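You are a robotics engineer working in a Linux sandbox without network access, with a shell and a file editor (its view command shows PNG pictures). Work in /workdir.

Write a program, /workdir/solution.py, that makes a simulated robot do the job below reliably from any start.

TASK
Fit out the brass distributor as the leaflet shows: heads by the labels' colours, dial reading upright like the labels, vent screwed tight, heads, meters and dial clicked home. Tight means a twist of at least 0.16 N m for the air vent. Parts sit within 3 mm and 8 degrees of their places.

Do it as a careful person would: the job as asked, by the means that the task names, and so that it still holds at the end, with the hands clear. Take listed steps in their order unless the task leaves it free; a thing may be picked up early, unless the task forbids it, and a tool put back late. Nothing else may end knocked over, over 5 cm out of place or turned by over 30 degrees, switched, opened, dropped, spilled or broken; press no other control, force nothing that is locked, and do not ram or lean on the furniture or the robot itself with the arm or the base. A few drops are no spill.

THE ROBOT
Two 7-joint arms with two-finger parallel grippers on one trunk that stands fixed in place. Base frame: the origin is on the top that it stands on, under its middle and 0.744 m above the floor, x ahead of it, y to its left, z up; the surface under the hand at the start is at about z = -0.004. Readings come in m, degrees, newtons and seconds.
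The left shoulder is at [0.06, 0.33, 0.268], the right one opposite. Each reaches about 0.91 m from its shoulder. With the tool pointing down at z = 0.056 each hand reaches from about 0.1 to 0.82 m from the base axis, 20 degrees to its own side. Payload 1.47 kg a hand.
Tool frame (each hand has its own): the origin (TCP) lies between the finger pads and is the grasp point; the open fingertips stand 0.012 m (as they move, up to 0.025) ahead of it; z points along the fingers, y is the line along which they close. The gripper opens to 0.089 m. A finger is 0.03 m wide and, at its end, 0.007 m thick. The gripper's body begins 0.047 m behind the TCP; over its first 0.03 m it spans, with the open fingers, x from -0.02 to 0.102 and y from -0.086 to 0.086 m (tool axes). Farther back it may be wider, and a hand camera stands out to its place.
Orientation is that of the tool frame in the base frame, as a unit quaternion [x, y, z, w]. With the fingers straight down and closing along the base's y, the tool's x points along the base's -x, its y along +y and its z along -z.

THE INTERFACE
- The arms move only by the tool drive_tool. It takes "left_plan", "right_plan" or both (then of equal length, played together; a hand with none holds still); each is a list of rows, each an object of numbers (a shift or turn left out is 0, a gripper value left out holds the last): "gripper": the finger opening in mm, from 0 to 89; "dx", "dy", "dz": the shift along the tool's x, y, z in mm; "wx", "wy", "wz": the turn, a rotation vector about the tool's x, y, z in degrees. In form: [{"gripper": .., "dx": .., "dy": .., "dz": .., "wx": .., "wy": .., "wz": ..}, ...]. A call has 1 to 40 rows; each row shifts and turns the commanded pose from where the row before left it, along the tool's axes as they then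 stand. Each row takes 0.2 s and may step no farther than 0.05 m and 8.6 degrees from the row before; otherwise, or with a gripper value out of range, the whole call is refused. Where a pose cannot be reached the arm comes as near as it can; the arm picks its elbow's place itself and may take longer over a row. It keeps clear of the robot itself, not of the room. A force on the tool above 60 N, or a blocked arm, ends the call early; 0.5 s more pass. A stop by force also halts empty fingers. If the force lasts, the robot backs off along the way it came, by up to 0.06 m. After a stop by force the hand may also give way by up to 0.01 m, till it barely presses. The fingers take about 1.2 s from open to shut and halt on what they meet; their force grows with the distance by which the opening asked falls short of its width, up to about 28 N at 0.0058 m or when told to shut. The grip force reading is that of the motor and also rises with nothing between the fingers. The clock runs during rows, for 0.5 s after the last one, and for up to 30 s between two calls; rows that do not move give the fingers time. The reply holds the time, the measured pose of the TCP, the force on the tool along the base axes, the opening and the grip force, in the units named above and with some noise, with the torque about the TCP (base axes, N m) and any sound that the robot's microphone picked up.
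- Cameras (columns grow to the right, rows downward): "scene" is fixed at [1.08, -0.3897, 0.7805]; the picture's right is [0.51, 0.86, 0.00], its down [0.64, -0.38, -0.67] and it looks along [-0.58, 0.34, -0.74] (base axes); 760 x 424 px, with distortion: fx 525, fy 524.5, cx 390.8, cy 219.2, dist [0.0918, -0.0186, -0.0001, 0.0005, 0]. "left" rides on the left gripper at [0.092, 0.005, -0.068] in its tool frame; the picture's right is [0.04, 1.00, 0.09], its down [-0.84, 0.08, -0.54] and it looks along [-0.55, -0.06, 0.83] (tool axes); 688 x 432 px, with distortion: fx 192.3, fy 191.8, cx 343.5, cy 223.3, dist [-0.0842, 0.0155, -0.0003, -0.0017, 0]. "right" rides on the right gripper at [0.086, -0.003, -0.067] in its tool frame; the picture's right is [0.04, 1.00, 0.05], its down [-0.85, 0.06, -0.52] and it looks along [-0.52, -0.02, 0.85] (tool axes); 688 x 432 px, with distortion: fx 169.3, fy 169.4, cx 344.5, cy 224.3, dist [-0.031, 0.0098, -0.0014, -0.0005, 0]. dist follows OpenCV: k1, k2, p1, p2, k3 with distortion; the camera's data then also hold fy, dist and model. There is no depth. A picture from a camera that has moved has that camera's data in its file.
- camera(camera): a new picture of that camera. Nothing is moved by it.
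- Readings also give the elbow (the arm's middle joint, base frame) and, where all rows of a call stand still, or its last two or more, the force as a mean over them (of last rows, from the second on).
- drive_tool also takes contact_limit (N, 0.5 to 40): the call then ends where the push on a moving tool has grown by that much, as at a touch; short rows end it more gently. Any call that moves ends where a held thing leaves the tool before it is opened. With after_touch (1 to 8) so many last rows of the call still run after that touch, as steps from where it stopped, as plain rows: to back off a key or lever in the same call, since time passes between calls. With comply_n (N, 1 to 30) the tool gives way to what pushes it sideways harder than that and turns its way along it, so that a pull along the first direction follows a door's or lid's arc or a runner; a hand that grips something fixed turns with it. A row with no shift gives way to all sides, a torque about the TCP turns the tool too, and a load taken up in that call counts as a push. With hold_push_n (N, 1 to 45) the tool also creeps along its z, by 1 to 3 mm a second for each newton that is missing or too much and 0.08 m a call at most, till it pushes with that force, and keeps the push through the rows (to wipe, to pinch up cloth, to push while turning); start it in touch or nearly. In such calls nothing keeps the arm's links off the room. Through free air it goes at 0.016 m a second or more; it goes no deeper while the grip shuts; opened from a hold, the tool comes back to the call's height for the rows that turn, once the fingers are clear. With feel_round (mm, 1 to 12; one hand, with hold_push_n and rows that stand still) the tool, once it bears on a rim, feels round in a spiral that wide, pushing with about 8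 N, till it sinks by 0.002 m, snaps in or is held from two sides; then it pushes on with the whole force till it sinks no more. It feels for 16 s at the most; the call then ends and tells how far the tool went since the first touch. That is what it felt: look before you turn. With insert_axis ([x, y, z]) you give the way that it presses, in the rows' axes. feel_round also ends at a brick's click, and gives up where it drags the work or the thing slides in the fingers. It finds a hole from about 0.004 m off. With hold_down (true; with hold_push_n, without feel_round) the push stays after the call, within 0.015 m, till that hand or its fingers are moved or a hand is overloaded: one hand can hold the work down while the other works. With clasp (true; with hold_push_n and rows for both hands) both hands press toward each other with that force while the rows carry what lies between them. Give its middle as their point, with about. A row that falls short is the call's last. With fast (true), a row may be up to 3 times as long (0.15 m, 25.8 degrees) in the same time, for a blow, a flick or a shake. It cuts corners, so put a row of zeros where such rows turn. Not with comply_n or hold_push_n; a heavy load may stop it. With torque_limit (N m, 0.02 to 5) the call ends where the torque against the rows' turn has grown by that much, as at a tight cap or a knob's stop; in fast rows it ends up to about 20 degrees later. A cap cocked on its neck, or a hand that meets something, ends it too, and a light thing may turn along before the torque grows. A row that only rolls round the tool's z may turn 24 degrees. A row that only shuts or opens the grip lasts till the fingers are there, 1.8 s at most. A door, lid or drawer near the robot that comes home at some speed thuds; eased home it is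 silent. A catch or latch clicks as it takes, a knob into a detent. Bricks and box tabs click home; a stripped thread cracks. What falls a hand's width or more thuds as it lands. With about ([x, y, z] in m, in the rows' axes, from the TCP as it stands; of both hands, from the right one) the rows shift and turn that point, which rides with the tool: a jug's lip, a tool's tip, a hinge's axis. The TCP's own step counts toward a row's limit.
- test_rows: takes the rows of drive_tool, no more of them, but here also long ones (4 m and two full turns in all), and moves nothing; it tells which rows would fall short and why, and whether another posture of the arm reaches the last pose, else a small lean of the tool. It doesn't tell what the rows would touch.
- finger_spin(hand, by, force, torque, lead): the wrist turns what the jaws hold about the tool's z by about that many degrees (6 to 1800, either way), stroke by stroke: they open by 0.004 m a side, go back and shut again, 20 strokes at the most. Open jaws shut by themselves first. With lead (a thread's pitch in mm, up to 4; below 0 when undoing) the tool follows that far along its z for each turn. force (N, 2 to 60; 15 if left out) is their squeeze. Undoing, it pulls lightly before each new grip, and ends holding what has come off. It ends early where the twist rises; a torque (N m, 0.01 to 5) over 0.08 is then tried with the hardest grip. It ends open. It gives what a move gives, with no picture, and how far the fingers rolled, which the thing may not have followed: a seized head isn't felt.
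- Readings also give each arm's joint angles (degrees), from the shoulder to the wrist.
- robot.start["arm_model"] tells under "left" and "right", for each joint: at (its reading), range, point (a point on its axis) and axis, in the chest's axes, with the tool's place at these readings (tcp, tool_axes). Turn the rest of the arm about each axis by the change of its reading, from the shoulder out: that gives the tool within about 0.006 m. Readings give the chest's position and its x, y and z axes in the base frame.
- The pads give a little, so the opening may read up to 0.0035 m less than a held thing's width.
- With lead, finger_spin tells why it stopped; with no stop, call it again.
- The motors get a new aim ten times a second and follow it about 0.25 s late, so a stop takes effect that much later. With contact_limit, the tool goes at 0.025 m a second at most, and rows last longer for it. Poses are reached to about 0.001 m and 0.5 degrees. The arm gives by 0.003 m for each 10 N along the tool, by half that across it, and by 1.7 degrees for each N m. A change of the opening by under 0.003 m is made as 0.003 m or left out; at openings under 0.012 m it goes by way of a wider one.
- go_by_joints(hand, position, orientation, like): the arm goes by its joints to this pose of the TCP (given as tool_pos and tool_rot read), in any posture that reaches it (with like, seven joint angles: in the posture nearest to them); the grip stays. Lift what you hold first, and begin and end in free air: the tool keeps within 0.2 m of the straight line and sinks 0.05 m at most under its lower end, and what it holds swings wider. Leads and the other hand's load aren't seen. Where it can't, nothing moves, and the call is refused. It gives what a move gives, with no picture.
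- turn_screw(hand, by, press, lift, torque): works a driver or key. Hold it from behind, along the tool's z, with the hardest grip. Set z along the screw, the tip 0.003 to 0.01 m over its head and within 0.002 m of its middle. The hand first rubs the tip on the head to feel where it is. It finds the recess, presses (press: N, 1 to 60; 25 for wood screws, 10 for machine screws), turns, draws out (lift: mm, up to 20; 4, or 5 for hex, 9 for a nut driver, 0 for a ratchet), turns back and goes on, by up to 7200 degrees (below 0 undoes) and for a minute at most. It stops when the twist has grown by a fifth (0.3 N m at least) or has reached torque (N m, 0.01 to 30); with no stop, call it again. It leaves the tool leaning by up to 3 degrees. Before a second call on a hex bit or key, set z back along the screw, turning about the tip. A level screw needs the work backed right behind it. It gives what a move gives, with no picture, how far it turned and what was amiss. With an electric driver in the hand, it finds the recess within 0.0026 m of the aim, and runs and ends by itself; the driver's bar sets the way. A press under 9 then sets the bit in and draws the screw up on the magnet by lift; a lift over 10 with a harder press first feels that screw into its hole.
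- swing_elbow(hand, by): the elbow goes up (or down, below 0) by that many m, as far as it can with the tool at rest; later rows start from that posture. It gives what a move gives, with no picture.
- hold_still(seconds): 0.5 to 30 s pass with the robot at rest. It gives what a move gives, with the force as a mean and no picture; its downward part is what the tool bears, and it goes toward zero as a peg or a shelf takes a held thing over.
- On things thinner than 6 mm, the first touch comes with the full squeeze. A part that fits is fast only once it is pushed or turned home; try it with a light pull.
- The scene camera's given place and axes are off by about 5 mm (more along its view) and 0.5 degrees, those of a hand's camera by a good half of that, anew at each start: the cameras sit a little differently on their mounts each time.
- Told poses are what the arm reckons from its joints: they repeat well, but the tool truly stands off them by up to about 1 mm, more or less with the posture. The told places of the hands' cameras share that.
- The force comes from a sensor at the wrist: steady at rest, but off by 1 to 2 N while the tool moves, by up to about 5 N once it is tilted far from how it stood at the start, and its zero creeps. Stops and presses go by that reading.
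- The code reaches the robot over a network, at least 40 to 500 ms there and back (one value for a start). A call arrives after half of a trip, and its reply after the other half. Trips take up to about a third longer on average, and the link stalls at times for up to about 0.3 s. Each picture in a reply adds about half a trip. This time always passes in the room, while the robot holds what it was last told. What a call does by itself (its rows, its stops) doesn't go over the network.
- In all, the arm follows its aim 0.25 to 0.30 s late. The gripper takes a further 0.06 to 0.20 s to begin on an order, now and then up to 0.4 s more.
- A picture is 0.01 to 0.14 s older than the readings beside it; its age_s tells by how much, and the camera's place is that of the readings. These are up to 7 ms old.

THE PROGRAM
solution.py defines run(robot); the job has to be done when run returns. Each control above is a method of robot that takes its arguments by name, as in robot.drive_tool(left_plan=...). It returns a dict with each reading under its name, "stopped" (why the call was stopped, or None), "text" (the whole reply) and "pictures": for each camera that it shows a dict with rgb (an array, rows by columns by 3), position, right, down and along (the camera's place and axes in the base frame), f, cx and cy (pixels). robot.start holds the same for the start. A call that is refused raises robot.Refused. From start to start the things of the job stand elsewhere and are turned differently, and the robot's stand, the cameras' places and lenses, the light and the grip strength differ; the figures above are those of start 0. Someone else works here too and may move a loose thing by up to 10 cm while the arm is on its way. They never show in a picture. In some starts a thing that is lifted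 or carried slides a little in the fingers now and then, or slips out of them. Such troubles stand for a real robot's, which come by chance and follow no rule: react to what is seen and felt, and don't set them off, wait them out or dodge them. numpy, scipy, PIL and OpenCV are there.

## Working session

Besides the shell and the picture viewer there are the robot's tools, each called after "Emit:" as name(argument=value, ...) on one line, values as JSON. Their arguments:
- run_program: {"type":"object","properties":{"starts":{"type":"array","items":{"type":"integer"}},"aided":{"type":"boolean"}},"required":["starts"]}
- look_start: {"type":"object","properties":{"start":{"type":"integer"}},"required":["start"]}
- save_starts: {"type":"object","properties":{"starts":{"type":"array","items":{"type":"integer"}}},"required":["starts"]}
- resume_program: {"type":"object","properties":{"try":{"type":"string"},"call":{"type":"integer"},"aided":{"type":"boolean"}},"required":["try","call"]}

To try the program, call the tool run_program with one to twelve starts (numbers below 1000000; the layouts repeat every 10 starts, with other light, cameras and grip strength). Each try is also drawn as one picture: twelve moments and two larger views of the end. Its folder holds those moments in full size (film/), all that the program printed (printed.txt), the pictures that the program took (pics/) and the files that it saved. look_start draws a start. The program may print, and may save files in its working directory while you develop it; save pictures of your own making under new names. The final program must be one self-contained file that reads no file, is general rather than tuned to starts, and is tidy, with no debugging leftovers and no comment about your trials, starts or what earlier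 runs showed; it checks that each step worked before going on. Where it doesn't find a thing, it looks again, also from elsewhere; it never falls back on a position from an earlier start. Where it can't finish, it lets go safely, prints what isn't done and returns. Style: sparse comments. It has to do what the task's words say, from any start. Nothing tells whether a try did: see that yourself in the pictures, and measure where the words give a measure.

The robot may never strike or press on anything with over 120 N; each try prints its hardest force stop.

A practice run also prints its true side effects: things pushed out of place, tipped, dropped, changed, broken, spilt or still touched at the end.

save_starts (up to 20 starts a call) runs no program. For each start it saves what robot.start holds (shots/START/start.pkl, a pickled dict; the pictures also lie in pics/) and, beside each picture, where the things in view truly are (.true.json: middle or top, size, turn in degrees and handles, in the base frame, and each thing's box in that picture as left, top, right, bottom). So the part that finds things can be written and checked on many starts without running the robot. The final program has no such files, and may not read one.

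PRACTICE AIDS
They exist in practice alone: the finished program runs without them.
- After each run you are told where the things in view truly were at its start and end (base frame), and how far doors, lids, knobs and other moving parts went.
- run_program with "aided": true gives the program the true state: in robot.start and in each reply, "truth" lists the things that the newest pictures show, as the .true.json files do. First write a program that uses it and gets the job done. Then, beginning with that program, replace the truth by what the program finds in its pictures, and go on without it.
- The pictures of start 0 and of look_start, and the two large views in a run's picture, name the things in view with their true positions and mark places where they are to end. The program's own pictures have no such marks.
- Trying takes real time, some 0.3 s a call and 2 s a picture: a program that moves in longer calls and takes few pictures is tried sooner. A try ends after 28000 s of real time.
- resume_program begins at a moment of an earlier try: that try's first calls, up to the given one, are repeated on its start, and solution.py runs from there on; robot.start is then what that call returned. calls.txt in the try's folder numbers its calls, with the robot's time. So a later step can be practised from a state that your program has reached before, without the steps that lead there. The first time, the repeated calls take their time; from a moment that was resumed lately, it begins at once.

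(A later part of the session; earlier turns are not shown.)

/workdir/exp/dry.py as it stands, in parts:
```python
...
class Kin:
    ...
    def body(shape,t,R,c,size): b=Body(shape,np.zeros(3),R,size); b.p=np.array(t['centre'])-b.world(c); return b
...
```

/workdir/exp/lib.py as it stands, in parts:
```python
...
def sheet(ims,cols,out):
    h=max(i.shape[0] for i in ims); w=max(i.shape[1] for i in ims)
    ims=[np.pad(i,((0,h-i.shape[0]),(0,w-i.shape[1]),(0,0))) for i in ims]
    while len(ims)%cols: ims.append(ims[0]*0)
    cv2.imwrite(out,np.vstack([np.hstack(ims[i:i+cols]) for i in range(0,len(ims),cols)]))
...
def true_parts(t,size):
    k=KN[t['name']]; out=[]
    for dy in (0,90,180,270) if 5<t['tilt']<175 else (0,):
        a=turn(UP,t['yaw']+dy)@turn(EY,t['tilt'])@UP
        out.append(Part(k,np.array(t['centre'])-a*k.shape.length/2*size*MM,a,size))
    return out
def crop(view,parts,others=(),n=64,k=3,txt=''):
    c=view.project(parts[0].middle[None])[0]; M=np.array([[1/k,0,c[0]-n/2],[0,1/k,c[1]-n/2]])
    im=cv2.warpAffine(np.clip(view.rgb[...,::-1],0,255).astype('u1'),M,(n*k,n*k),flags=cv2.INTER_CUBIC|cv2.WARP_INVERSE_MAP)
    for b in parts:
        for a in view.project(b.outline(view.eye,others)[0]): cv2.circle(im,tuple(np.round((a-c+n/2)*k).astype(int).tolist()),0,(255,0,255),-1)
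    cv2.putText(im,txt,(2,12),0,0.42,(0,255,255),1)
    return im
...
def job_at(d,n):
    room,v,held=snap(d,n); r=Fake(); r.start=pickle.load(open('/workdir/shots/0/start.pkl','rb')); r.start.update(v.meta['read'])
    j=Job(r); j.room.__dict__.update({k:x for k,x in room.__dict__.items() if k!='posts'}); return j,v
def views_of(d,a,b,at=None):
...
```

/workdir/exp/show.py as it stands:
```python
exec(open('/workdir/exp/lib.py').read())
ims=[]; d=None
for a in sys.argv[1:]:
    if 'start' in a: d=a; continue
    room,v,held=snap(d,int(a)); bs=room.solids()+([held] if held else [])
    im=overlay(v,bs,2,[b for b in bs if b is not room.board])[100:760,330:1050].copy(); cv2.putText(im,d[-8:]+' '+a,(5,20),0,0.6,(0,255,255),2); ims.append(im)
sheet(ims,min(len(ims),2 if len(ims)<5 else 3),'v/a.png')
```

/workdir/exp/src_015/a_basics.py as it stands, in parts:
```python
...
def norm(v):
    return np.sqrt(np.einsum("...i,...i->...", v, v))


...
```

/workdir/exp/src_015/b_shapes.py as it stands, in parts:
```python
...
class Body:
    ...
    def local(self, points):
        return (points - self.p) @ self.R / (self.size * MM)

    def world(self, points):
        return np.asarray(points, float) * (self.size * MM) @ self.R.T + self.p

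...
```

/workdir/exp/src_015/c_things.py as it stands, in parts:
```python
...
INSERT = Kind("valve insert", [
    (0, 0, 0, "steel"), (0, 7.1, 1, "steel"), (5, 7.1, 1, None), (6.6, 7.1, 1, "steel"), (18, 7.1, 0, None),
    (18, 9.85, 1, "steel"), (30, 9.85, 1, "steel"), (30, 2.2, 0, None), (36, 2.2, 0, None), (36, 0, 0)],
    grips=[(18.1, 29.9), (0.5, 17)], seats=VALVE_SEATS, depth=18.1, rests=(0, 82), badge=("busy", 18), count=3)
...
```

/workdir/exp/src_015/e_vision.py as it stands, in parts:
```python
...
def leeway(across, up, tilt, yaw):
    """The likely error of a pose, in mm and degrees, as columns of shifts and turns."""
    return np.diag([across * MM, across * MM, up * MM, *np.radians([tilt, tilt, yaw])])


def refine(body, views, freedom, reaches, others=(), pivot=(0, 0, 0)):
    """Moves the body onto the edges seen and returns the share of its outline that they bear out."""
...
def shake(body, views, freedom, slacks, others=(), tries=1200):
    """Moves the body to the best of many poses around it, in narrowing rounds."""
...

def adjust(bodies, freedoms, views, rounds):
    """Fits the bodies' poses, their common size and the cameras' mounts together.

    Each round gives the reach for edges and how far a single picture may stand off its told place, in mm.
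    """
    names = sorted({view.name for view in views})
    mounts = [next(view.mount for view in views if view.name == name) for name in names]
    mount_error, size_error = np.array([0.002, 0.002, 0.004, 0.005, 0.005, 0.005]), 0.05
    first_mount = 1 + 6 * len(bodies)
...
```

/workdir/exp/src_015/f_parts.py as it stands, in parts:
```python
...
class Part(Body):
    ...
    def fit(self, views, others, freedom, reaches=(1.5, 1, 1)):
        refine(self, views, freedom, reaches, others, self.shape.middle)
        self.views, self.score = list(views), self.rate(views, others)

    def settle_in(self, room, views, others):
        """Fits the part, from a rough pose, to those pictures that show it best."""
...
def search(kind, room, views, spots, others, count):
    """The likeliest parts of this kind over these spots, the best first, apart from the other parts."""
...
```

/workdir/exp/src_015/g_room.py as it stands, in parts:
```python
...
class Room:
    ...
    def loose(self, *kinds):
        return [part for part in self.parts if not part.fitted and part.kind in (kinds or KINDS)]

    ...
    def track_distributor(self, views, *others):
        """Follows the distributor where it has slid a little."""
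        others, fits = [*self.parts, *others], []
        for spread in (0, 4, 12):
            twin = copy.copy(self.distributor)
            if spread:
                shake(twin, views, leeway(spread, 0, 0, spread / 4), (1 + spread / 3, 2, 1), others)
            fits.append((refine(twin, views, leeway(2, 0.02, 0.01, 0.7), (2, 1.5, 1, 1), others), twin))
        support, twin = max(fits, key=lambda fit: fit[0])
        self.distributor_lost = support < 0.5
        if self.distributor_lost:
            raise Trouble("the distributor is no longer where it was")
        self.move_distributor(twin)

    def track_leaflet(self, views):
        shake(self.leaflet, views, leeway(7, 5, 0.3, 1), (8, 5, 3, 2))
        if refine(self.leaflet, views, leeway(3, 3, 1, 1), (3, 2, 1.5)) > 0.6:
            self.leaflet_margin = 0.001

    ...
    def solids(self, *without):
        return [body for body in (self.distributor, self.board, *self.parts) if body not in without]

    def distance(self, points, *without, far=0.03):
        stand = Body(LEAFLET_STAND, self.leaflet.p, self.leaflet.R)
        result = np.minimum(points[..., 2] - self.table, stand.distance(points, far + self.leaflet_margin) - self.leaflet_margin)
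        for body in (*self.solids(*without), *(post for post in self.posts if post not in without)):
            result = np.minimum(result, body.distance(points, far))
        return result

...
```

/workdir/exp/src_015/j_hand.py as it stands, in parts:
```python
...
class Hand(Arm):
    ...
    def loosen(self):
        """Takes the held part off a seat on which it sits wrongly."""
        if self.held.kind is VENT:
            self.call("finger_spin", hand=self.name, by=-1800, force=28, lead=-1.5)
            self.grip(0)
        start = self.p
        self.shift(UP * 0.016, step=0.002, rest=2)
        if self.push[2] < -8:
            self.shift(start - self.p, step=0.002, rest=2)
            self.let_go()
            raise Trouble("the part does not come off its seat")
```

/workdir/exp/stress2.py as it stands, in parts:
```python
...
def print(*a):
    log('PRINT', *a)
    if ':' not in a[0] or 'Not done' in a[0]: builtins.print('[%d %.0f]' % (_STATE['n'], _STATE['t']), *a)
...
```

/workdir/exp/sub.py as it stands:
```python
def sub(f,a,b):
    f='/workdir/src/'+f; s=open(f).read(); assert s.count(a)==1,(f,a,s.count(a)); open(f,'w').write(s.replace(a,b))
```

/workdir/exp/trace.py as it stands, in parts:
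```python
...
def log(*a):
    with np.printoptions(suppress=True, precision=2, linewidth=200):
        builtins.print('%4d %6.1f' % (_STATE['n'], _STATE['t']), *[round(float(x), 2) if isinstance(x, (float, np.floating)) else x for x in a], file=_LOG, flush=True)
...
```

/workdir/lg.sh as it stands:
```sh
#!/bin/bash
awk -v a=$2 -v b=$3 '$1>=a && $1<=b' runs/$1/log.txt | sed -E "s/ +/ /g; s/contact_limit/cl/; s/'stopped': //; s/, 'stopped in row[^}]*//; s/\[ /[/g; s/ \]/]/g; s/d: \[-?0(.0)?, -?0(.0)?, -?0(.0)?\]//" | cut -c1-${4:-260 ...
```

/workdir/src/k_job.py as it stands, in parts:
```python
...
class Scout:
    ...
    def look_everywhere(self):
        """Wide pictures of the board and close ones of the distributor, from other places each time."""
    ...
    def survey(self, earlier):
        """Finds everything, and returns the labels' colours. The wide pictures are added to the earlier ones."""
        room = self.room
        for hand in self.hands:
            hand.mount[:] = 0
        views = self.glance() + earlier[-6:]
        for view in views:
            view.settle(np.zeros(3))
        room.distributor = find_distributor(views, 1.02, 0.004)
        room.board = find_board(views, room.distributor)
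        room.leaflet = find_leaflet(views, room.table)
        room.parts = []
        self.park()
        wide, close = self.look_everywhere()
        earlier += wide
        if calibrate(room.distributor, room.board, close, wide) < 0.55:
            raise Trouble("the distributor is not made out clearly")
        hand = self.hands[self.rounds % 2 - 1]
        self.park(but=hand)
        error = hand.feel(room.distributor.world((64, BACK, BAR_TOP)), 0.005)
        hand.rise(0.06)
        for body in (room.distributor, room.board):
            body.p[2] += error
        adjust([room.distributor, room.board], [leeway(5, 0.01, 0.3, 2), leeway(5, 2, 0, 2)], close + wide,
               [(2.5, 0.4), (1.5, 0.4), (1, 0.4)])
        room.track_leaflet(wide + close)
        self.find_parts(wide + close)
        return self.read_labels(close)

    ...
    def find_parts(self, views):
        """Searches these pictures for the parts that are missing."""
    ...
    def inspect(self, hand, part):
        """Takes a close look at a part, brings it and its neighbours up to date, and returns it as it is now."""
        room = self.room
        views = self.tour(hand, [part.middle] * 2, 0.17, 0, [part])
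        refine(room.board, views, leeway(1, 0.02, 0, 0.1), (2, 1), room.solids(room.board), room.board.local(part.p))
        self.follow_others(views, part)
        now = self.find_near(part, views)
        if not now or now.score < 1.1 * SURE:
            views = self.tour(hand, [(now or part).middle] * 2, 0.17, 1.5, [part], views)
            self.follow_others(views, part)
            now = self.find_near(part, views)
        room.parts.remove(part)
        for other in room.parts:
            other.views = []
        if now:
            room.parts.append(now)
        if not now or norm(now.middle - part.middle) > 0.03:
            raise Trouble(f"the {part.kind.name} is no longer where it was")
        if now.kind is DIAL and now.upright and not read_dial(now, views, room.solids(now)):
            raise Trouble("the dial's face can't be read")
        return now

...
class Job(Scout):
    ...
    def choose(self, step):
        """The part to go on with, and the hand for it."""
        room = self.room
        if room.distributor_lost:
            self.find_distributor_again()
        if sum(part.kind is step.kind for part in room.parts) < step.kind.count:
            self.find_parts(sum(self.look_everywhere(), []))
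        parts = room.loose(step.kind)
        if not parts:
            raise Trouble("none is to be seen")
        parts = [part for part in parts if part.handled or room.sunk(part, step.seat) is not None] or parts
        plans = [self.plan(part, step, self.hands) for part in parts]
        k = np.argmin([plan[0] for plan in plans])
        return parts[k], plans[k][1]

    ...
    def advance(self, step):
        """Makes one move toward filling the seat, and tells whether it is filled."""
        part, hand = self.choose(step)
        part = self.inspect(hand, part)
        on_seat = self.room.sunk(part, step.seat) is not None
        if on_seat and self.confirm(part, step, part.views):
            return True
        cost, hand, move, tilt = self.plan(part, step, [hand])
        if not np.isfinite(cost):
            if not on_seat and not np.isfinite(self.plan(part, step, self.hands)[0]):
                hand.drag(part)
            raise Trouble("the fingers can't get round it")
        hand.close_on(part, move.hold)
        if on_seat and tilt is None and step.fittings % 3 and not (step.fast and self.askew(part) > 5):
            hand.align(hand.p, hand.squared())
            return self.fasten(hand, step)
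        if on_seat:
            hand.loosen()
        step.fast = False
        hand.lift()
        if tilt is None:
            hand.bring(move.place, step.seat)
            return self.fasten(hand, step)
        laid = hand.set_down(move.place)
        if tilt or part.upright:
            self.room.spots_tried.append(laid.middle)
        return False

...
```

```bash
cd /workdir && ./lg.sh 016_start64 76 166 300 | grep -E "finger_spin|TRACK|PRINT|SECURE"; ./lg.sh 016_start64 238 280 200; ./lg.sh 016_start60 422 438 200
```

```text
 81 220.9 finger_spin l {by: 1000, force: 20, torque: 0.24, lead: 1.5} [406.4 85.9 92.6] F [0.2, 0.1, 0.3] gap 47.9 {'fingers rolled': 1000.0, 'strokes': 7}
 82 249.8 finger_spin l {by: 1000, force: 20, torque: 0.24, lead: 1.5} [405.9 85.3 91.] F [0.1, 0.2, 0.0] gap 47.6 {'the twist at the wrist rose to the torque asked for', 'fingers rolled': 264.0, 'strokes': 4}
 82 249.8 SECURE air vent [0.35 0.32 -7.61] 
 99 285.5 finger_spin l {by: 1000, force: 20, torque: 0.24, lead: 1.5} [406.1 86.3 89.6] F [0.1, 0.1, 0.1] gap 47.6 {'the twist at the wrist rose to the torque asked for', 'fingers rolled': 0.0, 'strokes': 2}
 99 285.5 SECURE air vent [0.79 -0.38 -9.02] 
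 116 319.1 finger_spin l {by: 1000, force: 20, torque: 0.24, lead: 1.5} [406.1 85.7 90.1] F [0.2, 0.1, 0.1] gap 47.6 {'the twist at the wrist rose to the torque asked for', 'fingers rolled': 1.0, 'strokes': 2}
 116 319.1 SECURE air vent [0.55 -0.55 -8.6] 
 133 406.1 finger_spin l {by: -1800, force: 28, lead: -1.5} [405.8 86.4 94.6] F [-0.2, 0.0, 0.1] gap 47.9 {'fingers rolled': -731.0, 'strokes': 6}
 146 426.1 PRINT air vent: the part does not come off its seat
 164 448.9 PRINT air vent: the distributor is no longer where it was
 238 735.1 dt r {d: [0.0, -0.1, -40.0]} [295.9 -242.2 92.3] F [-0.8, 0.1, -0.1] gap 0.0 
 238 735.1 PRINT flow meter: test drag
 239 750.7 dt r {, g: 80} [296.1 -242.2 92.4] F [-0.5, -0.1, -0.1] gap 80.1 
 240 752.3 go r {q: [32, -29, 0, 164, 0, 45, -88], dq: 0} [297.5 -184.9 115.7] F [-0.4, -0.4, -0.1] gap 80.1 
 241 753.2 dt r {} [297.5 -184.9 115.7] F [-0.6, -0.3, -0.2] gap 80.1 
 242 753.2 cam right
 243 756.2 go r {q: [38, -12, 0, 147, 3, 65, 6], dq: 0} [272.1 -152.3 123.3] F [0.1, -1.2, -0.5] gap 80.1 
 244 757.1 dt r {} [272.1 -152.3 123.3] F [0.0, -1.4, -0.7] gap 80.1 
 245 757.1 cam right
 245 757.1 INSPECT flow meter 0.57 [276.53 -149.96 19.56] ERR [-0.5 0. 1.6] tilt 96/96
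 246 760.4 go r {q: [20, -18, -2, 167, 56, 45, 46], dq: 0} [277.5 -152.2 79.1] F [0.3, -0.3, -0.2] gap 80.1 
 247 761.3 dt r {} [277.5 -152.4 78.9] F [0.5, -0.2, -0.3] gap 80.1 
 248 761.3 cam right
 248 761.3 APPROACH cost 3.81 w 22.01 lean 59 moved [0.18 0.16 -0.15] 0.46 ERR [-0.3 0.2 1.4] tilt 96/96
 249 763.5 dt r {, g: 36} [277.5 -152.4 78.9] F [0.4, -0.4, -0.5] gap 35.7 
 250 766.0 dt r {cl: 3.0, d: [20.8, 0.0, 28.4]} [278.1 -152.4 49.8] F [0.6, -1.1, -0.2] gap 35.7 {'stopped in row 9 (right hand): TOUCH'}
 251 767.5 dt r {d: [-23.7, 0.0, -32.2]} [277.3 -152.4 89.7] F [0.3, -0.4, -0.5] gap 35.7 
 251 767.5 PRINT flow meter: the fingers did not get hold of the flow meter
 252 792.7 dt r {, g: 80} [277.6 -152.3 89.7] F [0.6, -0.2, -0.7] gap 80.5 
 253 794.3 go r {q: [30, -20, 0, 155, 20, 57, 46], dq: 1} [272.4 -146.4 122.3] F [0.3, -0.7, -0.5] gap 80.5 
 254 795.2 dt r {} [272.2 -146.4 122.2] F [0.6, -0.9, -0.7] gap 80.5 
 255 795.2 cam right
 256 797.5 go r {q: [40, -12, 4, 147, -5, 65, -14], dq: 3} [274.3 -154.2 122.3] F [-0.6, -0.7, -0.3] gap 80.5 
 257 798.4 dt r {} [274.4 -154.2 122.4] F [-0.2, -0.8, -0.4] gap 80.5 
 258 798.4 cam right
 258 798.4 INSPECT flow meter 0.57 [276.74 -149.9 18.5] ERR [-0.3 0.1 0.5] tilt 95/96
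 259 806.3 go r {q: [22, -18, -3, 167, 55, 44, 47], dq: 0} [277.4 -152. 77.6] F [0.6, -0.4, -0.3] gap 80.5 
 260 807.1 dt r {} [277.5 -151.7 77.7] F [0.6, -0.1, -0.4] gap 80.5 
 261 807.1 cam right
 261 807.1 APPROACH cost 6.05 w 22.01 lean 59 moved [-0.04 -0.06 -0.03] 0.5 ERR [-0.3 0. 0.5] tilt 95/96
 262 809.1 dt r {, g: 36} [277.5 -151.7 77.7] F [0.5, -0.1, -0.4] gap 36.0 
 263 811.7 dt r {cl: 3.0, d: [20.6, 0.4, 28.2]} [278.1 -152.1 49.6] F [0.7, -1.0, -0.5] gap 36.0 {'stopped in row 9 (right hand): TOUCH'}
 264 813.1 dt r {d: [-23.1, -0.1, -32.6]} [277.9 -152.6 90.] F [0.6, -0.4, -0.6] gap 36.0 
 264 813.1 PRINT flow meter: the fingers did not get hold of the flow meter
 265 836.3 dt r {, g: 80} [278.1 -152.6 89.9] F [0.5, -0.5, -0.5] gap 80.1 
 266 838.2 go r {q: [33, -37, 1, 166, 2, 71, 3], dq: 1} [196. -230.5 121.] F [0.4, -1.2, -0.9] gap 80.1 
 267 839.1 dt r {} [196.1 -230.2 120.7] F [0.2, -1.2, -0.5] gap 80.1 
 268 839.1 cam right
 269 841.0 go r {q: [48, -44, 3, 170, -12, 69, -35], dq: 1} [200.9 -233.1 120.6] F [-0.8, -0.7, 0.3] gap 80.1 
 270 841.9 dt r {} [200.9 -233. 120.7] F [-0.7, -0.7, 0.1] gap 80.1 
 271 841.9 cam right
 271 841.9 INSPECT flow meter 0.56 [200.19 -228.09 18.33] ERR [0.2 -0.1 0.3] tilt 95/96
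 272 845.1 go r {q: [39, -19, 0, 162, -3, 65, -3], dq: 0} [195.8 -232.2 79.1] F [0.1, -1.8, -0.3] gap 80.1 
 273 846.0 dt r {} [195.7 -232.2 79.1] F [0.0, -1.6, -0.4] gap 80.1 
 274 846.0 cam right
 274 846.0 APPROACH cost 2.05 w 22.01 lean 65 moved [0.2 0.25 -0.06] 0.57 ERR [0.4 0.2 0.3] tilt 95/96
 275 848.0 dt r {, g: 36} [195.7 -232.2 79.1] F [0.1, -1.8, -0.4] gap 35.7 
 276 850.5 dt r {cl: 3.0, d: [17.0, 0.0, 30.3]} [196. -232.3 44.4] F [0.3, -1.9, -0.1] gap 35.7 
 277 852.1 dt r {cl: 3.0, d: [2.4, -0.2, 4.5]} [196.2 -232.2 41.7] F [-0.3, -1.9, 0.1] gap 35.7 {'stopped in row 5 (right hand): TOUCH'}
 278 853.8 dt r {, g: 0} [196.2 -232.2 41.6] F [0.2, -1.9, -0.5] gap 21.7 
 279 855.5 dt r {d: [-24.4, 0.2, -43.6]} [195.8 -232.2 92.3] F [0.2, -1.8, -0.5] gap 21.7 
 280 856.7 go r {q: [53, -24, 2, 167, -12, 65, -17], dq: 1} [182.4 -232.4 79.4] F [-0.7, -1.1, 0.0] gap 21.7 
 422 1157.8 dt r {} [560.9 -426.4 71.7] F [-0.8, -0.6, -0.1] gap 79.9 
 423 1157.8 cam right
 423 1157.8 APPROACH cost 2.68 w 13.99 lean -29 moved [0.41 0. -0.13] 0.49 ERR [-0.2 -1.8 0.9] tilt 96/96
 424 1160.8 dt r {, g: 28} [560.9 -426.4 71.6] F [-0.7, -0.7, -0.1] gap 28.1 
 425 1163.6 dt r {cl: 3.0, d: [-31.9, 0.7, 14.0]} [561.9 -426.7 37.] F [-0.5, -0.7, -0.1] gap 28.1 
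 426 1165.6 dt r {cl: 3.0, d: [-4.8, -0.3, 2.1]} [561.7 -426.7 31.9] F [-0.6, -0.5, 0.2] gap 28.1 
 427 1167.7 dt r {, g: 0} [561.7 -426.7 32.1] F [-0.4, -0.4, 0.3] gap 13.7 
 428 1169.7 dt r {d: [45.5, -0.1, -20.7]} [561.4 -426.3 81.7] F [-0.6, -0.4, -0.3] gap 13.7 
 429 1171.0 go r {q: [-36, 51, 8, 78, 40, 100, -142], dq: 0} [561.5 -425.9 101.9] F [-0.4, -0.6, 0.0] gap 13.7 
 430 1173.4 go r {q: [-11, 43, 4, 84, 14, 92, -81], dq: 0} [535.9 -329.8 72.8] F [-0.2, -0.1, 0.1] gap 13.7 
 431 1175.8 go r {q: [16, 35, -2, 89, -11, 84, -22], dq: 0} [551.9 -255.3 102.2] F [0.0, -0.1, 0.1] gap 13.7 
 432 1176.9 go r {q: [16, 36, -2, 89, -11, 82, -21], dq: 0} [551.8 -255.4 93.] F [0.1, -0.2, 0.0] gap 13.7 
 433 1178.1 dt r {} [551.6 -255.4 93.1] F [0.2, -0.1, -0.1] gap 13.7 
 434 1180.4 dt r {cl: 3.0, d: [17.3, -0.2, 30.2]} [552.4 -254.8 77.2] F [0.2, 0.2, 4.4] gap 0.0 {'stopped in row 7 (right hand): TOUCH'}
 434 1180.4 PRINT flow meter: the flow meter is not felt to come down
 435 1182.2 dt r {} [552.3 -254.9 77.1] F [0.3, 0.2, 4.6] gap 0.0 
 436 1183.6 dt r {d: [-19.9, 0.0, -34.7]} [551.4 -255.6 101.1] F [-0.2, -0.5, 0.4] gap 0.0 {'stopped in row 3 (right hand): the held thing left the tool'}
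 436 1183.6 PRINT flow meter: the hand stopped on its way up: stopped in row 3 (right hand): the held thing left the tool; the commanded pose is now the measured one
 437 1186.2 dt r {, g: 80} [551.5 -255.6 101.] F [-0.1, -0.2, 0.2] gap 79.5 
 438 1187.7 go r {q: [4, 26, -1, 98, -9, 74, -23], dq: 0} [558.9 -332.9 124.9] F [-0.2, -0.8, -0.2] gap 79.5 
```

```bash
cd /workdir && export OMP_NUM_THREADS=1 OPENBLAS_NUM_THREADS=1; ./lg.sh 016_start64 132 166 200; python3 exp/show.py 016_start64 248 261 150 016_start60 636
```

```text
 132 342.2 dt l {, g: 0} [405.9 86.3 91.1] F [1.0, 0.3, 0.2] gap 31.5 
 133 406.1 finger_spin l {by: -1800, force: 28, lead: -1.5} [405.8 86.4 94.6] F [-0.2, 0.0, 0.1] gap 47.9 {'fingers rolled': -731.0, 'strokes': 6}
 134 407.8 dt l {, g: 0} [405.8 86.4 94.6] F [-0.1, -0.1, 0.3] gap 31.5 
 135 410.6 dt l {d: [-0.0, 0.0, -16.0]} [403.1 87.9 98.4] F [5.8, -5.6, -22.6] gap 31.5 
 136 412.3 dt l {d: [-2.6, 1.9, 3.7]} [403.9 88.8 97.2] F [-3.4, 3.3, -16.1] gap 31.5 
 137 413.6 dt l {d: [0.6, -0.2, 4.0]} [404. 88.8 97.2] F [-4.5, 4.5, -9.0] gap 31.5 
 138 414.9 dt l {d: [0.8, -0.3, 4.0]} [403.7 88.7 96.7] F [-8.7, 7.2, -0.8] gap 31.5 
 139 416.2 dt l {d: [1.5, -0.7, 1.0]} [403.6 88.6 96.5] F [-5.6, 3.6, -3.3] gap 31.5 
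 140 417.5 dt l {d: [0.8, -0.6, 2.0]} [402.9 88.6 95.5] F [-6.6, 3.1, -0.6] gap 31.5 
 141 418.8 dt l {d: [0.8, -0.7, 0.9]} [402.5 88.6 95.] F [-6.4, 3.4, 0.3] gap 31.5 
 142 420.1 dt l {d: [0.8, -0.7, 0.5]} [402.3 88.6 94.6] F [-3.3, 2.4, -1.6] gap 31.5 
 143 421.4 dt l {d: [0.5, -0.3, 1.3]} [402.3 88.6 94.5] F [-4.0, 3.0, 1.0] gap 31.5 
 144 422.7 dt l {d: [0.6, -0.4, 0.2]} [402.3 88.6 94.5] F [-2.4, 1.2, 0.0] gap 31.5 
 145 424.2 dt l {, g: 41} [402. 88.7 93.4] F [0.0, 0.2, -0.1] gap 40.9 
 146 426.1 dt l {d: [-0.1, 0.2, -60.0]} [401.6 88.8 153.4] F [0.0, 0.1, -0.6] gap 40.9 
 146 426.1 LETGO air vent 
 146 426.1 PRINT air vent: the part does not come off its seat
 147 427.9 dt l {, g: 80} [401.7 88.8 153.2] F [0.0, -0.1, -0.7] gap 80.1 
 148 429.3 go l {q: [30, 8, 0, 119, 0, 54, 150], dq: 0} [482.9 83.8 165.3] F [-0.1, -0.1, -0.2] gap 79.4 
 149 430.2 dt l {} [482.5 83.7 165.5] F [-0.2, 0.1, -0.1] gap 80.1 
 150 430.2 cam left
 151 432.6 go l {q: [47, -9, 0, 138, 0, 52, 136], dq: 0} [335.4 44.6 166.] F [0.0, -0.1, -0.2] gap 80.1 
 152 433.4 dt l {} [335.3 44.6 166.] F [-0.1, -0.2, -0.2] gap 80.1 
 153 433.4 cam left
 153 433.4 INSPECT air vent 0.48 [402.33 88.16 83.74] ERR [1.3 0.2 -0.3] tilt 0/0
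 154 436.6 go l {q: [40, -2, -5, 136, 0, 46, 141], dq: 5} [402.1 88. 133.1] F [-0.2, -0.1, -0.1] gap 80.1 
 155 437.5 dt l {} [402.2 87.9 133.2] F [-0.1, -0.1, -0.1] gap 80.1 
 156 437.5 cam left
 156 437.5 APPROACH cost 0.89 w 31.89 lean 0 moved [0.1 -0.03 0.01] 0.48 ERR [1.4 0.1 -0.2] tilt 0/0
 157 439.5 dt l {, g: 46} [402.1 88. 133.1] F [-0.2, -0.1, -0.1] gap 45.8 
 158 442.0 dt l {cl: 3.0, d: [0.1, 0.2, 34.7]} [402. 87.8 98.4] F [-0.1, 0.0, 0.0] gap 45.5 
 159 443.7 dt l {cl: 3.0, d: [0.2, 0.5, 5.0]} [402.1 87.6 94.] F [-0.2, 0.1, 0.2] gap 45.5 
 160 445.4 dt l {, g: 0} [402.4 87.8 93.] F [2.0, 0.0, 0.1] gap 31.5 
 161 447.1 dt l {d: [-0.0, 0.1, -50.0]} [398.3 90.2 137.5] F [2.9, -2.2, -24.6] gap 31.8 
 162 448.1 go l {q: [39, 1, -4, 135, 2, 46, 137], dq: 4} [402.6 86.3 121.4] F [0.3, 0.8, -20.5] gap 31.5 
 163 448.9 dt l {} [403. 86.9 120.8] F [0.5, 0.0, -21.3] gap 31.5 
 164 448.9 cam left
 164 448.9 HELD air vent ERR [0.6 0.2 0.6] tilt 2/7
 164 448.9 PRINT air vent: the distributor is no longer where it was
 165 450.9 dt l {} [403.1 86.8 120.7] F [0.3, -0.3, -21.7] gap 31.5 
 166 452.2 dt l {d: [0.1, -1.0, -30.0]} [401.5 86.6 147.7] F [1.7, -0.7, -24.7] gap 31.8 
```

View /workdir/v/a.png

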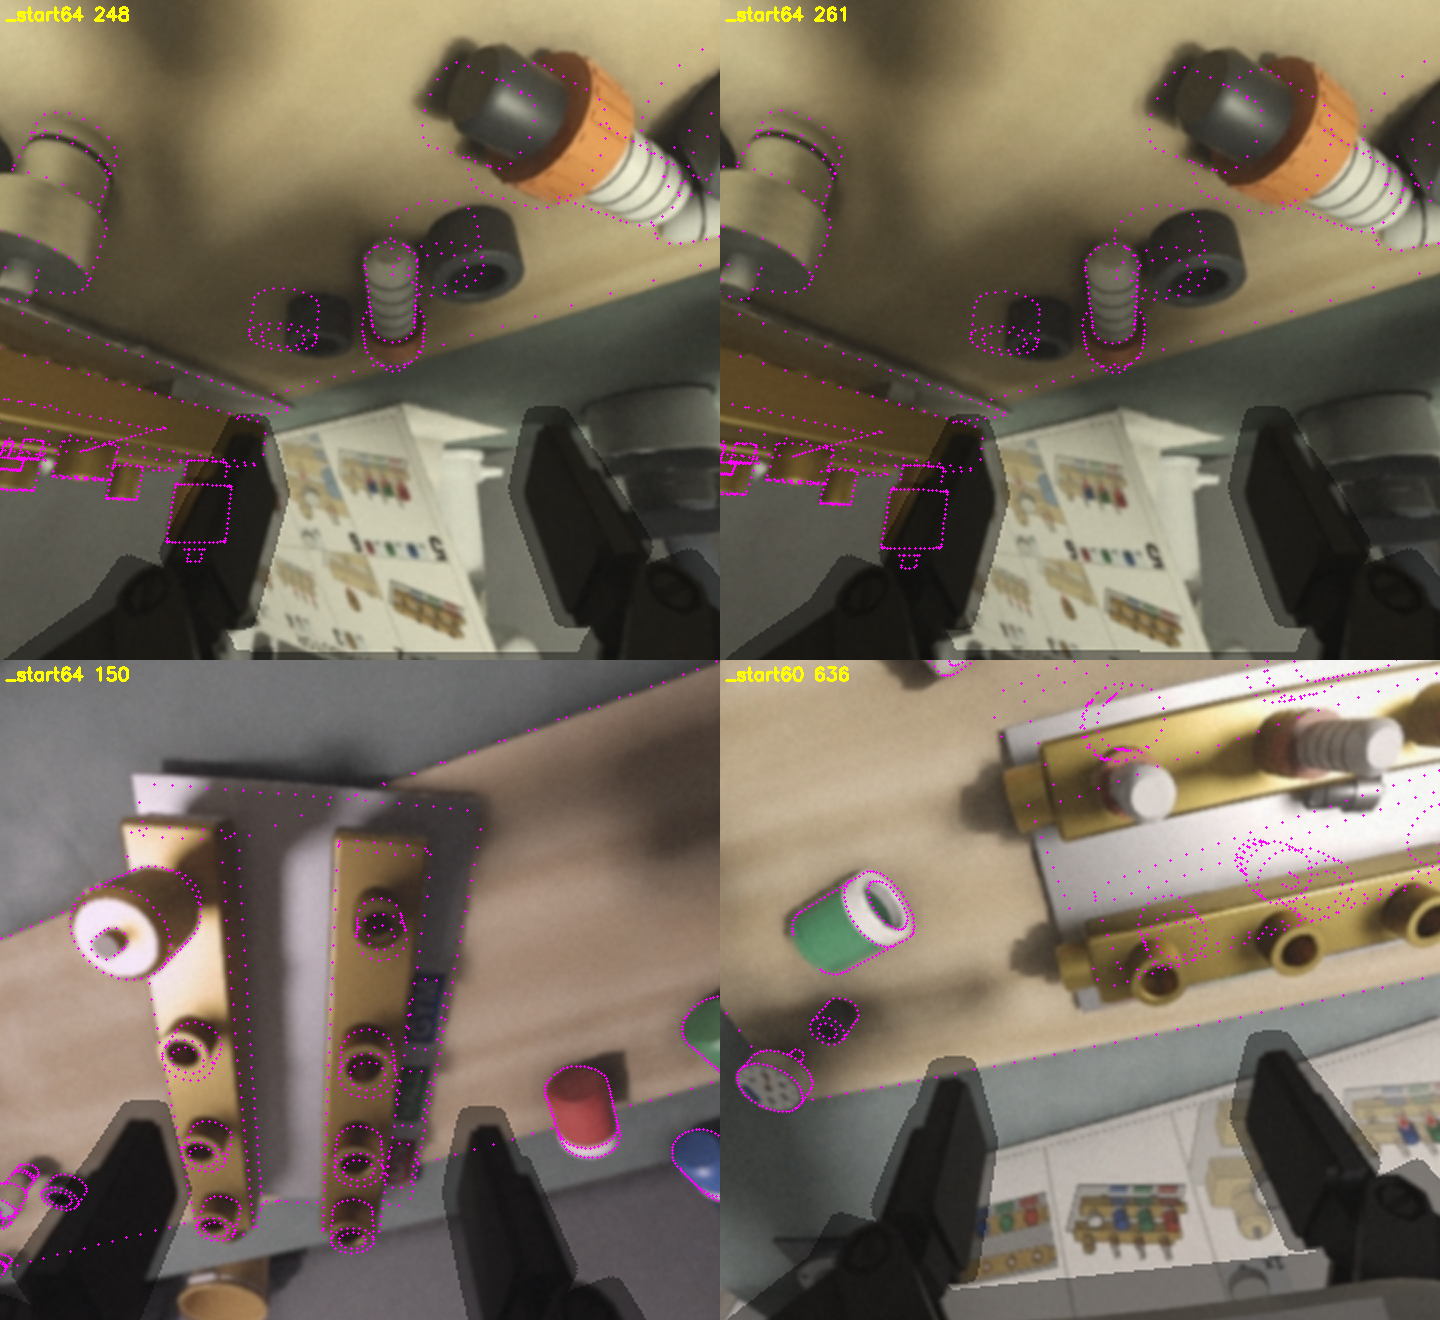

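```bash
cd /workdir && export OMP_NUM_THREADS=1 OPENBLAS_NUM_THREADS=1; python3 - <<'E'
import sys; sys.path.insert(0,'exp')
from sub import sub
sub('g_room.py','''        others, fits = [*self.parts, *others], []
        for spread in (0, 4, 12):
            twin = copy.copy(self.distributor)
            if spread:
                shake(twin, views, leeway(spread, 0, 0, spread / 4), (1 + spread / 3, 2, 1), others)
            fits.append((refine(twin, views, leeway(2, 0.02, 0.01, 0.7), (2, 1.5, 1, 1), others), twin))
        support, twin = max(fits, key=lambda fit: fit[0])
''','''        support, twin = max(slides(self.distributor, views, [*self.parts, *others], 0.25), key=lambda fit: fit[0])
''')
sub('g_room.py','''    def track_leaflet(self, views):''','''    def track_board(self, views):
        fits = slides(self.board, views, self.solids(self.board), 0.08)
        _, twin = max(fits, key=lambda fit: fit[0] + 0.12 * (fit is fits[0]))
        self.board.p, self.board.R = twin.p, twin.R

    def track_leaflet(self, views):''')
sub('e_vision.py','''def adjust(bodies, freedoms, views, rounds):''','''def slides(body, views, others, degrees_per_mm):
    """Fits for a body that may have slid, nearest first, each with the share of its outline that is borne out."""
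    fits = []
    for spread in (0, 4, 12):
        twin = copy.copy(body)
        if spread:
            shake(twin, views, leeway(spread, 0, 0, spread * degrees_per_mm), (1 + spread / 3, 2, 1), others)
        fits.append((refine(twin, views, leeway(2, 0.02, 0.01, 3 * degrees_per_mm), (2, 1.5, 1, 1), others), twin))
    return fits


def adjust(bodies, freedoms, views, rounds):''')
sub('k_job.py','''        refine(room.board, views, leeway(1, 0.02, 0, 0.1), (2, 1), room.solids(room.board), room.board.local(part.p))
''','''        if room.distributor.distance(part.p) < 0.01:
            room.track_distributor(views)
        room.track_board(views)
''')
sub('k_job.py','''            self.find_parts(sum(self.look_everywhere(), []))
''','''            wide, close = self.look_everywhere()
            room.track_distributor(close)
            room.track_board(wide)
            self.find_parts(wide + close)
''')
E
cat > exp/t25.py <<'E'
exec(open('/workdir/exp/lib.py').read())
for d in sys.argv[1:]:
    L=open('runs/'+d+'/log.txt').readlines(); print(d)
    for l in L:
        if 'INSPECT' in l:
            n=int(l.split()[0]); job,v=job_at(d,n); room=job.room; V=views_of(d,n-6,n)[-2:]
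            p=np.array(re.search(r'\[(.*?)\]',l)[1].split(),float)/1000
            t0=time.time(); B=room.board; f=slides(B,V,room.solids(B),0.08); t1=time.time()-t0
            s=' '.join('%.2f/%.1f'%(a,norm(b.world(B.local(p))-p)*1000) for a,b in f)
            D=room.distributor; g=slides(D,V,room.parts,0.25)
            print(n,s,'t%.1f'%t1,'| D %.0f'%(D.distance(p)*1000),' '.join('%.2f/%.1f'%(a,norm(b.p-D.p)*1000) for a,b in g))
E
python3 exp/t25.py 016_start64 013_start5
```

```text
016_start64
61 0.68/0.3 0.68/0.3 0.68/0.3 t0.3 | D 69 0.77/0.3 0.77/0.3 0.77/0.3
91 0.73/0.4 0.73/0.4 0.73/0.4 t0.3 | D 18 0.68/0.9 0.68/0.9 0.68/0.9
108 0.78/0.5 0.78/0.5 0.78/0.5 t0.3 | D 18 0.68/0.8 0.68/0.8 0.68/0.8
125 0.78/0.4 0.78/0.4 0.78/0.4 t0.3 | D 19 0.67/0.9 0.67/1.0 0.67/1.0
153 0.72/0.5 0.72/0.6 0.72/0.5 t0.4 | D 21 0.51/1.9 0.68/4.9 0.68/4.9
195 0.16/0.4 0.38/11.8 0.73/17.9 t0.4 | D 21 0.62/0.2 0.62/0.2 0.62/0.2
230 0.34/0.6 0.62/8.5 0.78/9.7 t0.4 | D 100 0.61/0.2 0.59/0.8 0.60/0.5
245 0.36/0.4 0.65/9.3 0.80/12.5 t0.4 | D 100 0.62/1.3 0.65/2.7 0.65/2.7
258 0.34/0.6 0.63/10.0 0.78/12.3 t0.4 | D 100 0.70/0.1 0.70/0.2 0.70/0.1
271 0.36/1.0 0.65/9.3 0.79/9.1 t0.4 | D 100 0.00/0.0 0.00/0.0 0.11/31.9
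292 0.41/1.3 0.62/8.6 0.76/8.9 t0.4 | D 100 0.00/0.0 0.00/0.0 0.00/0.0
319 0.39/0.5 0.55/11.9 0.71/21.2 t0.4 | D 67 0.68/1.7 0.69/2.0 0.69/2.1
358 0.46/1.5 0.66/5.5 0.78/7.1 t0.4 | D 100 0.60/2.0 0.60/6.7 0.61/2.3
382 0.54/1.2 0.69/4.4 0.77/5.0 t0.4 | D 100 0.63/3.6 0.67/4.1 0.67/4.2
407 0.51/0.1 0.70/3.0 0.73/2.8 t0.4 | D 100 0.52/1.1 0.56/2.2 0.55/2.1
447 0.57/1.8 0.72/5.9 0.80/7.7 t0.4 | D 100 0.64/2.0 0.65/2.9 0.62/5.1
460 0.60/1.6 0.80/6.4 0.81/7.0 t0.4 | D 100 0.61/2.2 0.62/3.0 0.62/3.5
476 0.65/1.6 0.76/4.3 0.79/5.2 t0.4 | D 100 0.59/0.7 0.59/0.7 0.58/1.8
493 0.61/1.9 0.75/6.0 0.79/5.9 t0.4 | D 100 0.69/0.5 0.70/0.7 0.71/0.7
514 0.67/0.7 0.77/1.7 0.77/1.8 t0.4 | D 100 0.63/1.0 0.63/1.7 0.63/0.8
544 0.66/0.9 0.71/1.1 0.71/1.1 t0.4 | D 100 0.60/1.6 0.60/1.6 0.60/2.5
608 0.57/3.0 0.65/6.9 0.66/7.0 t0.4 | D 67 0.63/1.9 0.64/2.6 0.64/2.9
642 0.75/1.1 0.76/1.3 0.75/1.3 t0.4 | D 90 0.64/1.2 0.64/1.3 0.64/1.0
659 0.78/0.9 0.78/1.0 0.78/1.0 t0.4 | D 90 0.71/0.5 0.71/0.6 0.71/0.6
692 0.68/0.5 0.69/0.7 0.69/0.6 t0.4 | D 100 0.62/1.7 0.62/2.2 0.62/2.5
726 0.72/0.3 0.72/0.3 0.72/0.3 t0.3 | D 100 0.59/0.2 0.59/0.5 0.58/0.9
741 0.70/0.3 0.71/0.3 0.71/0.3 t0.4 | D 100 0.65/1.7 0.65/2.7 0.65/2.6
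769 0.82/1.7 0.82/1.8 0.82/1.8 t0.4 | D 100 0.66/0.5 0.67/1.1 0.67/1.1
775 0.68/0.3 0.68/0.3 0.68/0.4 t0.4 | D 100 0.67/1.2 0.68/1.5 0.67/1.5
802 0.71/0.9 0.71/1.0 0.71/1.0 t0.4 | D 100 0.63/1.4 0.65/2.4 0.65/2.4
817 0.76/0.1 0.76/0.2 0.75/0.1 t0.3 | D 100 0.62/1.3 0.68/2.5 0.68/2.3
863 0.78/1.2 0.78/1.2 0.78/1.2 t0.3 | D 100 0.71/1.6 0.71/1.7 0.71/1.7
892 0.73/0.9 0.73/0.9 0.73/0.9 t0.3 | D 100 0.62/1.4 0.64/2.1 0.65/2.1
937 0.82/1.1 0.82/1.1 0.82/1.1 t0.3 | D 100 0.64/0.7 0.60/0.7 0.64/1.5
964 0.73/0.9 0.73/1.0 0.73/1.0 t0.3 | D 100 0.63/1.2 0.64/1.6 0.63/1.7
1002 0.81/0.1 0.81/0.1 0.81/0.2 t0.4 | D 100 0.61/1.7 0.63/3.8 0.64/3.7
1017 0.83/0.2 0.83/0.2 0.83/0.2 t0.3 | D 100 0.59/2.0 0.58/5.8 0.58/5.9
1041 0.80/0.4 0.80/0.4 0.80/0.4 t0.3 | D 100 0.00/0.0 0.00/0.0 0.03/36.0
1069 0.77/1.4 0.77/1.5 0.77/1.5 t0.4 | D -1 0.67/0.1 0.67/0.1 0.67/0.1
013_start5
61 0.80/0.3 0.81/0.4 0.81/0.4 t0.3 | D 100 0.83/0.3 0.83/0.3 0.83/0.3
85 0.83/0.1 0.83/0.2 0.83/0.1 t0.4 | D 100 0.81/0.5 0.80/0.5 0.81/0.5
118 0.73/0.8 0.73/0.9 0.74/0.8 t0.4 | D 100 0.71/1.8 0.70/2.0 0.71/2.0
140 0.82/0.3 0.82/0.4 0.82/0.4 t0.4 | D 100 0.75/0.3 0.75/0.4 0.75/0.4
162 0.83/0.1 0.83/0.1 0.83/0.1 t0.4 | D 100 0.75/0.8 0.75/0.9 0.75/0.9
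225 0.82/0.4 0.82/0.4 0.82/0.4 t0.4 | D 75 0.77/0.4 0.77/0.5 0.77/0.4
246 0.83/0.2 0.83/0.2 0.83/0.2 t0.4 | D 56 0.74/0.6 0.74/0.7 0.74/0.7
272 0.78/0.2 0.78/0.3 0.78/0.2 t0.4 | D 54 0.78/0.2 0.78/0.2 0.78/0.2
316 0.83/0.1 0.83/0.1 0.83/0.1 t0.4 | D 100 0.73/0.2 0.73/0.2 0.73/0.2
337 0.81/0.1 0.81/0.1 0.81/0.1 t0.4 | D 58 0.75/0.4 0.75/0.4 0.75/0.4
364 0.85/0.7 0.85/0.7 0.85/0.7 t0.4 | D 66 0.79/0.2 0.79/0.2 0.79/0.3
416 0.77/0.3 0.76/0.3 0.76/0.4 t0.4 | D 100 0.72/0.7 0.72/0.7 0.72/0.7
445 0.82/0.3 0.82/0.3 0.82/0.3 t0.4 | D 100 0.72/0.7 0.72/0.7 0.72/0.7
474 0.74/0.9 0.74/1.1 0.74/1.2 t0.3 | D 100 0.73/1.0 0.73/1.2 0.73/1.3
505 0.82/1.0 0.82/1.1 0.82/1.1 t0.3 | D 100 0.76/0.7 0.76/0.7 0.76/0.7
527 0.65/0.5 0.65/0.5 0.65/0.5 t0.4 | D 100 0.81/0.5 0.81/0.5 0.81/0.5
555 0.74/0.2 0.73/0.3 0.73/0.3 t0.4 | D 100 0.80/1.1 0.80/1.1 0.80/1.1
579 0.71/0.1 0.71/0.1 0.71/0.1 t0.4 | D 100 0.78/0.5 0.78/0.6 0.78/0.6
611 0.87/0.2 0.87/0.2 0.87/0.2 t0.4 | D 100 0.75/2.1 0.76/2.4 0.76/2.4
633 0.57/0.6 0.57/0.6 0.57/0.6 t0.4 | D 100 0.76/0.5 0.76/0.5 0.76/0.7
657 0.63/0.2 0.64/0.2 0.64/0.2 t0.4 | D 100 0.78/0.9 0.79/1.1 0.79/1.1
682 0.87/0.4 0.87/0.5 0.88/0.2 t0.3 | D 100 0.71/0.2 0.71/0.2 0.71/0.2
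```

```bash
cd /workdir && export OMP_NUM_THREADS=1 OPENBLAS_NUM_THREADS=1; python3 - <<'E'
import sys; sys.path.insert(0,'exp')
from sub import sub
sub('g_room.py','''max(slides(self.distributor, views, [*self.parts, *others], 0.25), key=lambda fit: fit[0])''','''slid(self.distributor, views, [*self.parts, *others])''')
sub('g_room.py','''        fits = slides(self.board, views, self.solids(self.board), 0.08)
        _, twin = max(fits, key=lambda fit: fit[0] + 0.12 * (fit is fits[0]))
        self.board.p, self.board.R = twin.p, twin.R
''','''        support, twin = slid(self.board, views, self.solids(self.board))
        if support > 0.5:
            self.board = twin
''')
sub('e_vision.py','''def slides(body, views, others, degrees_per_mm):
    """Fits for a body that may have slid, nearest first, each with the share of its outline that is borne out."""
    fits = []
''','''def slid(body, views, others):
    """The best fit for a body that may have slid a little: the share of its outline that is borne out, and the body."""
    fits, degrees_per_mm = [], 33 / body.shape.half[0]
''')
sub('e_vision.py','''others), twin))
    return fits
''','''others), twin))
    return max(fits, key=lambda fit: fit[0] + 0.02 * (fit is fits[0]))
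''')
sub('k_job.py','''room.distributor.distance(part.p) < 0.01:''','''room.distributor.distance(part.p) < 0.04:''')
sub('k_job.py','''        if on_seat:
            hand.loosen()''','''        if part.upright and self.room.distributor.distance(part.p) < 0.005:
            hand.loosen()''')
sub('j_hand.py','''"""Takes the held part off a seat on which it sits wrongly."""''','''"""Eases the held part off the distributor, where it may sit fast."""''')
E
cat > exp/t24.py <<'E'
exec(open('/workdir/exp/lib.py').read())
d='016_start60'
L=open('runs/'+d+'/log.txt').readlines()
for l in L:
    if 'PARTS' in l and int(l.split()[0])>600:
        n=int(l.split()[0]); print(l.strip())
        job,v=job_at(d,n); room=job.room; job.rounds=2
        V=views_of(d,n-60,n)[-12:]
        t=[t for v in V for t in v.meta['truth'] or [] if t['name']=='valve insert' and abs(t['centre'][1]+0.072)<0.01]
        print('   D',room.distributor.p, len(t), t and room.distributor.local(np.array(t[-1]['centre'])))
        if t:
            P=true_parts(t[-1],room.board.size)
            for p in P:
                p.settle_in(room,V,room.parts); print('    true',round(p.score,2), [v.meta['n'] for v in p.views])
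            p=max(P,key=lambda p:p.score)
            sheet([crop(v,[p],[room.distributor],n=70,k=4,txt=str(v.meta['n'])) for v in V],6,'v/a%d.png'%n)
        room.parts=[p for p in room.parts if p.fitted or p.kind is not INSERT]
        t0=time.time(); job.find_parts(V)
        for p in room.loose(INSERT): print('    found',p.middle,round(p.score,2))
E
python3 exp/t24.py
```

```text
693 1670.3 PARTS red  0.67 gree 0.69 blue 0.67 temp 0.58 valv 0.40 valv 0.38 valv 0.28
   D [ 0.527 -0.065  0.005] 12 [  4.427 -10.483  15.873]
    true 0.0 []
    true 0.0 []
    true 0.0 []
    true 0.0 []
    found [ 0.665 -0.381  0.022] 0.49
    found [ 0.52  -0.29   0.015] 0.3
801 1915.0 PARTS red  0.67 gree 0.69 blue 0.67 temp 0.58 valv 0.58 valv 0.36
   D [ 0.497 -0.065  0.005] 12 [10.71  19.295 15.877]
    true 0.09 [778, 798, 781, 772]
    true 0.26 [778, 798, 781, 772]
    true 0.11 [778, 798, 781, 772]
    true 0.19 [778, 798, 781, 772]
    found [ 0.557 -0.286  0.015] 0.39
855 2046.1 PARTS red  0.67 gree 0.69 blue 0.67 temp 0.58 valv 0.58 valv 0.33
   D [ 0.497 -0.065  0.005] 12 [10.71  19.295 15.877]
    true 0.16 [834, 828, 852, 849, 846]
    true 0.24 [834, 828, 852, 849, 846]
    true 0.13 [834, 828, 852, 849, 846]
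    true 0.19 [834, 828, 852, 849, 846]
    found [ 0.557 -0.287  0.015] 0.4
    found [ 0.519 -0.072  0.021] 0.27
969 2296.6 PARTS red  0.67 gree 0.69 blue 0.67 temp 0.58 valv 0.50 valv 0.42
   D [ 0.497 -0.065  0.005] 12 [10.71  19.295 15.877]
    true 0.09 [945, 948, 966, 942, 939]
    true 0.27 [945, 948, 966, 942, 939]
    true 0.11 [945, 948, 966, 942, 939]
    true 0.14 [945, 948, 966, 942, 939]
    found [ 0.559 -0.403  0.022] 0.51
    found [ 0.701 -0.602  0.005] 0.38
1051 2483.6 PARTS red  0.67 gree 0.69 blue 0.67 temp 0.58 valv 0.29
   D [ 0.497 -0.065  0.005] 12 [10.709 19.501 15.88 ]
    true 0.14 [1024, 1045, 1042, 1018, 1039]
    true 0.25 [1024, 1045, 1042, 1018, 1039]
    true 0.14 [1024, 1045, 1042, 1018, 1039]
    true 0.16 [1024, 1045, 1042, 1018, 1039]
    found [ 0.519 -0.073  0.021] 0.27
1104 2616.9 PARTS red  0.67 gree 0.69 blue 0.67 temp 0.58
   D [ 0.497 -0.065  0.005] 12 [10.709 19.501 15.88 ]
    true 0.16 [1081, 1078, 1101, 1084, 1098]
    true 0.24 [1081, 1078, 1101, 1084, 1098]
    true 0.1 [1081, 1078, 1101, 1084, 1098]
    true 0.19 [1081, 1078, 1101, 1084, 1098]
1145 2721.4 PARTS red  0.67 gree 0.69 blue 0.67 temp 0.58 valv 0.29
   D [ 0.497 -0.065  0.005] 12 [10.709 19.501 15.88 ]
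    true 0.12 [1119, 1145, 1122, 1139, 1142]
    true 0.23 [1119, 1145, 1122, 1139, 1142]
    true 0.11 [1119, 1145, 1122, 1139, 1142]
    true 0.13 [1119, 1145, 1122, 1139, 1142]
    found [ 0.353 -0.637  0.008] 0.3
1200 2860.1 PARTS red  0.67 gree 0.69 blue 0.67 temp 0.58 valv 0.27
   D [ 0.497 -0.065  0.005] 12 [10.709 19.501 15.88 ]
    true 0.15 [1173, 1200, 1179, 1197, 1194]
    true 0.24 [1173, 1200, 1179, 1197, 1194]
    true 0.13 [1173, 1200, 1179, 1197, 1194]
    true 0.15 [1173, 1200, 1179, 1197, 1194]
    found [0.371 0.268 0.015] 0.29
1319 3160.6 PARTS red  0.67 gree 0.69 blue 0.67 temp 0.58 valv 0.30
   D [ 0.497 -0.065  0.005] 12 [10.709 19.501 15.88 ]
    true 0.17 [1292, 1295, 1298, 1313, 1316]
    true 0.24 [1292, 1295, 1298, 1313, 1316]
    true 0.11 [1292, 1295, 1298, 1313, 1316]
    true 0.15 [1292, 1295, 1298, 1313, 1316]
    found [ 0.904 -0.544  0.006] 0.27
```

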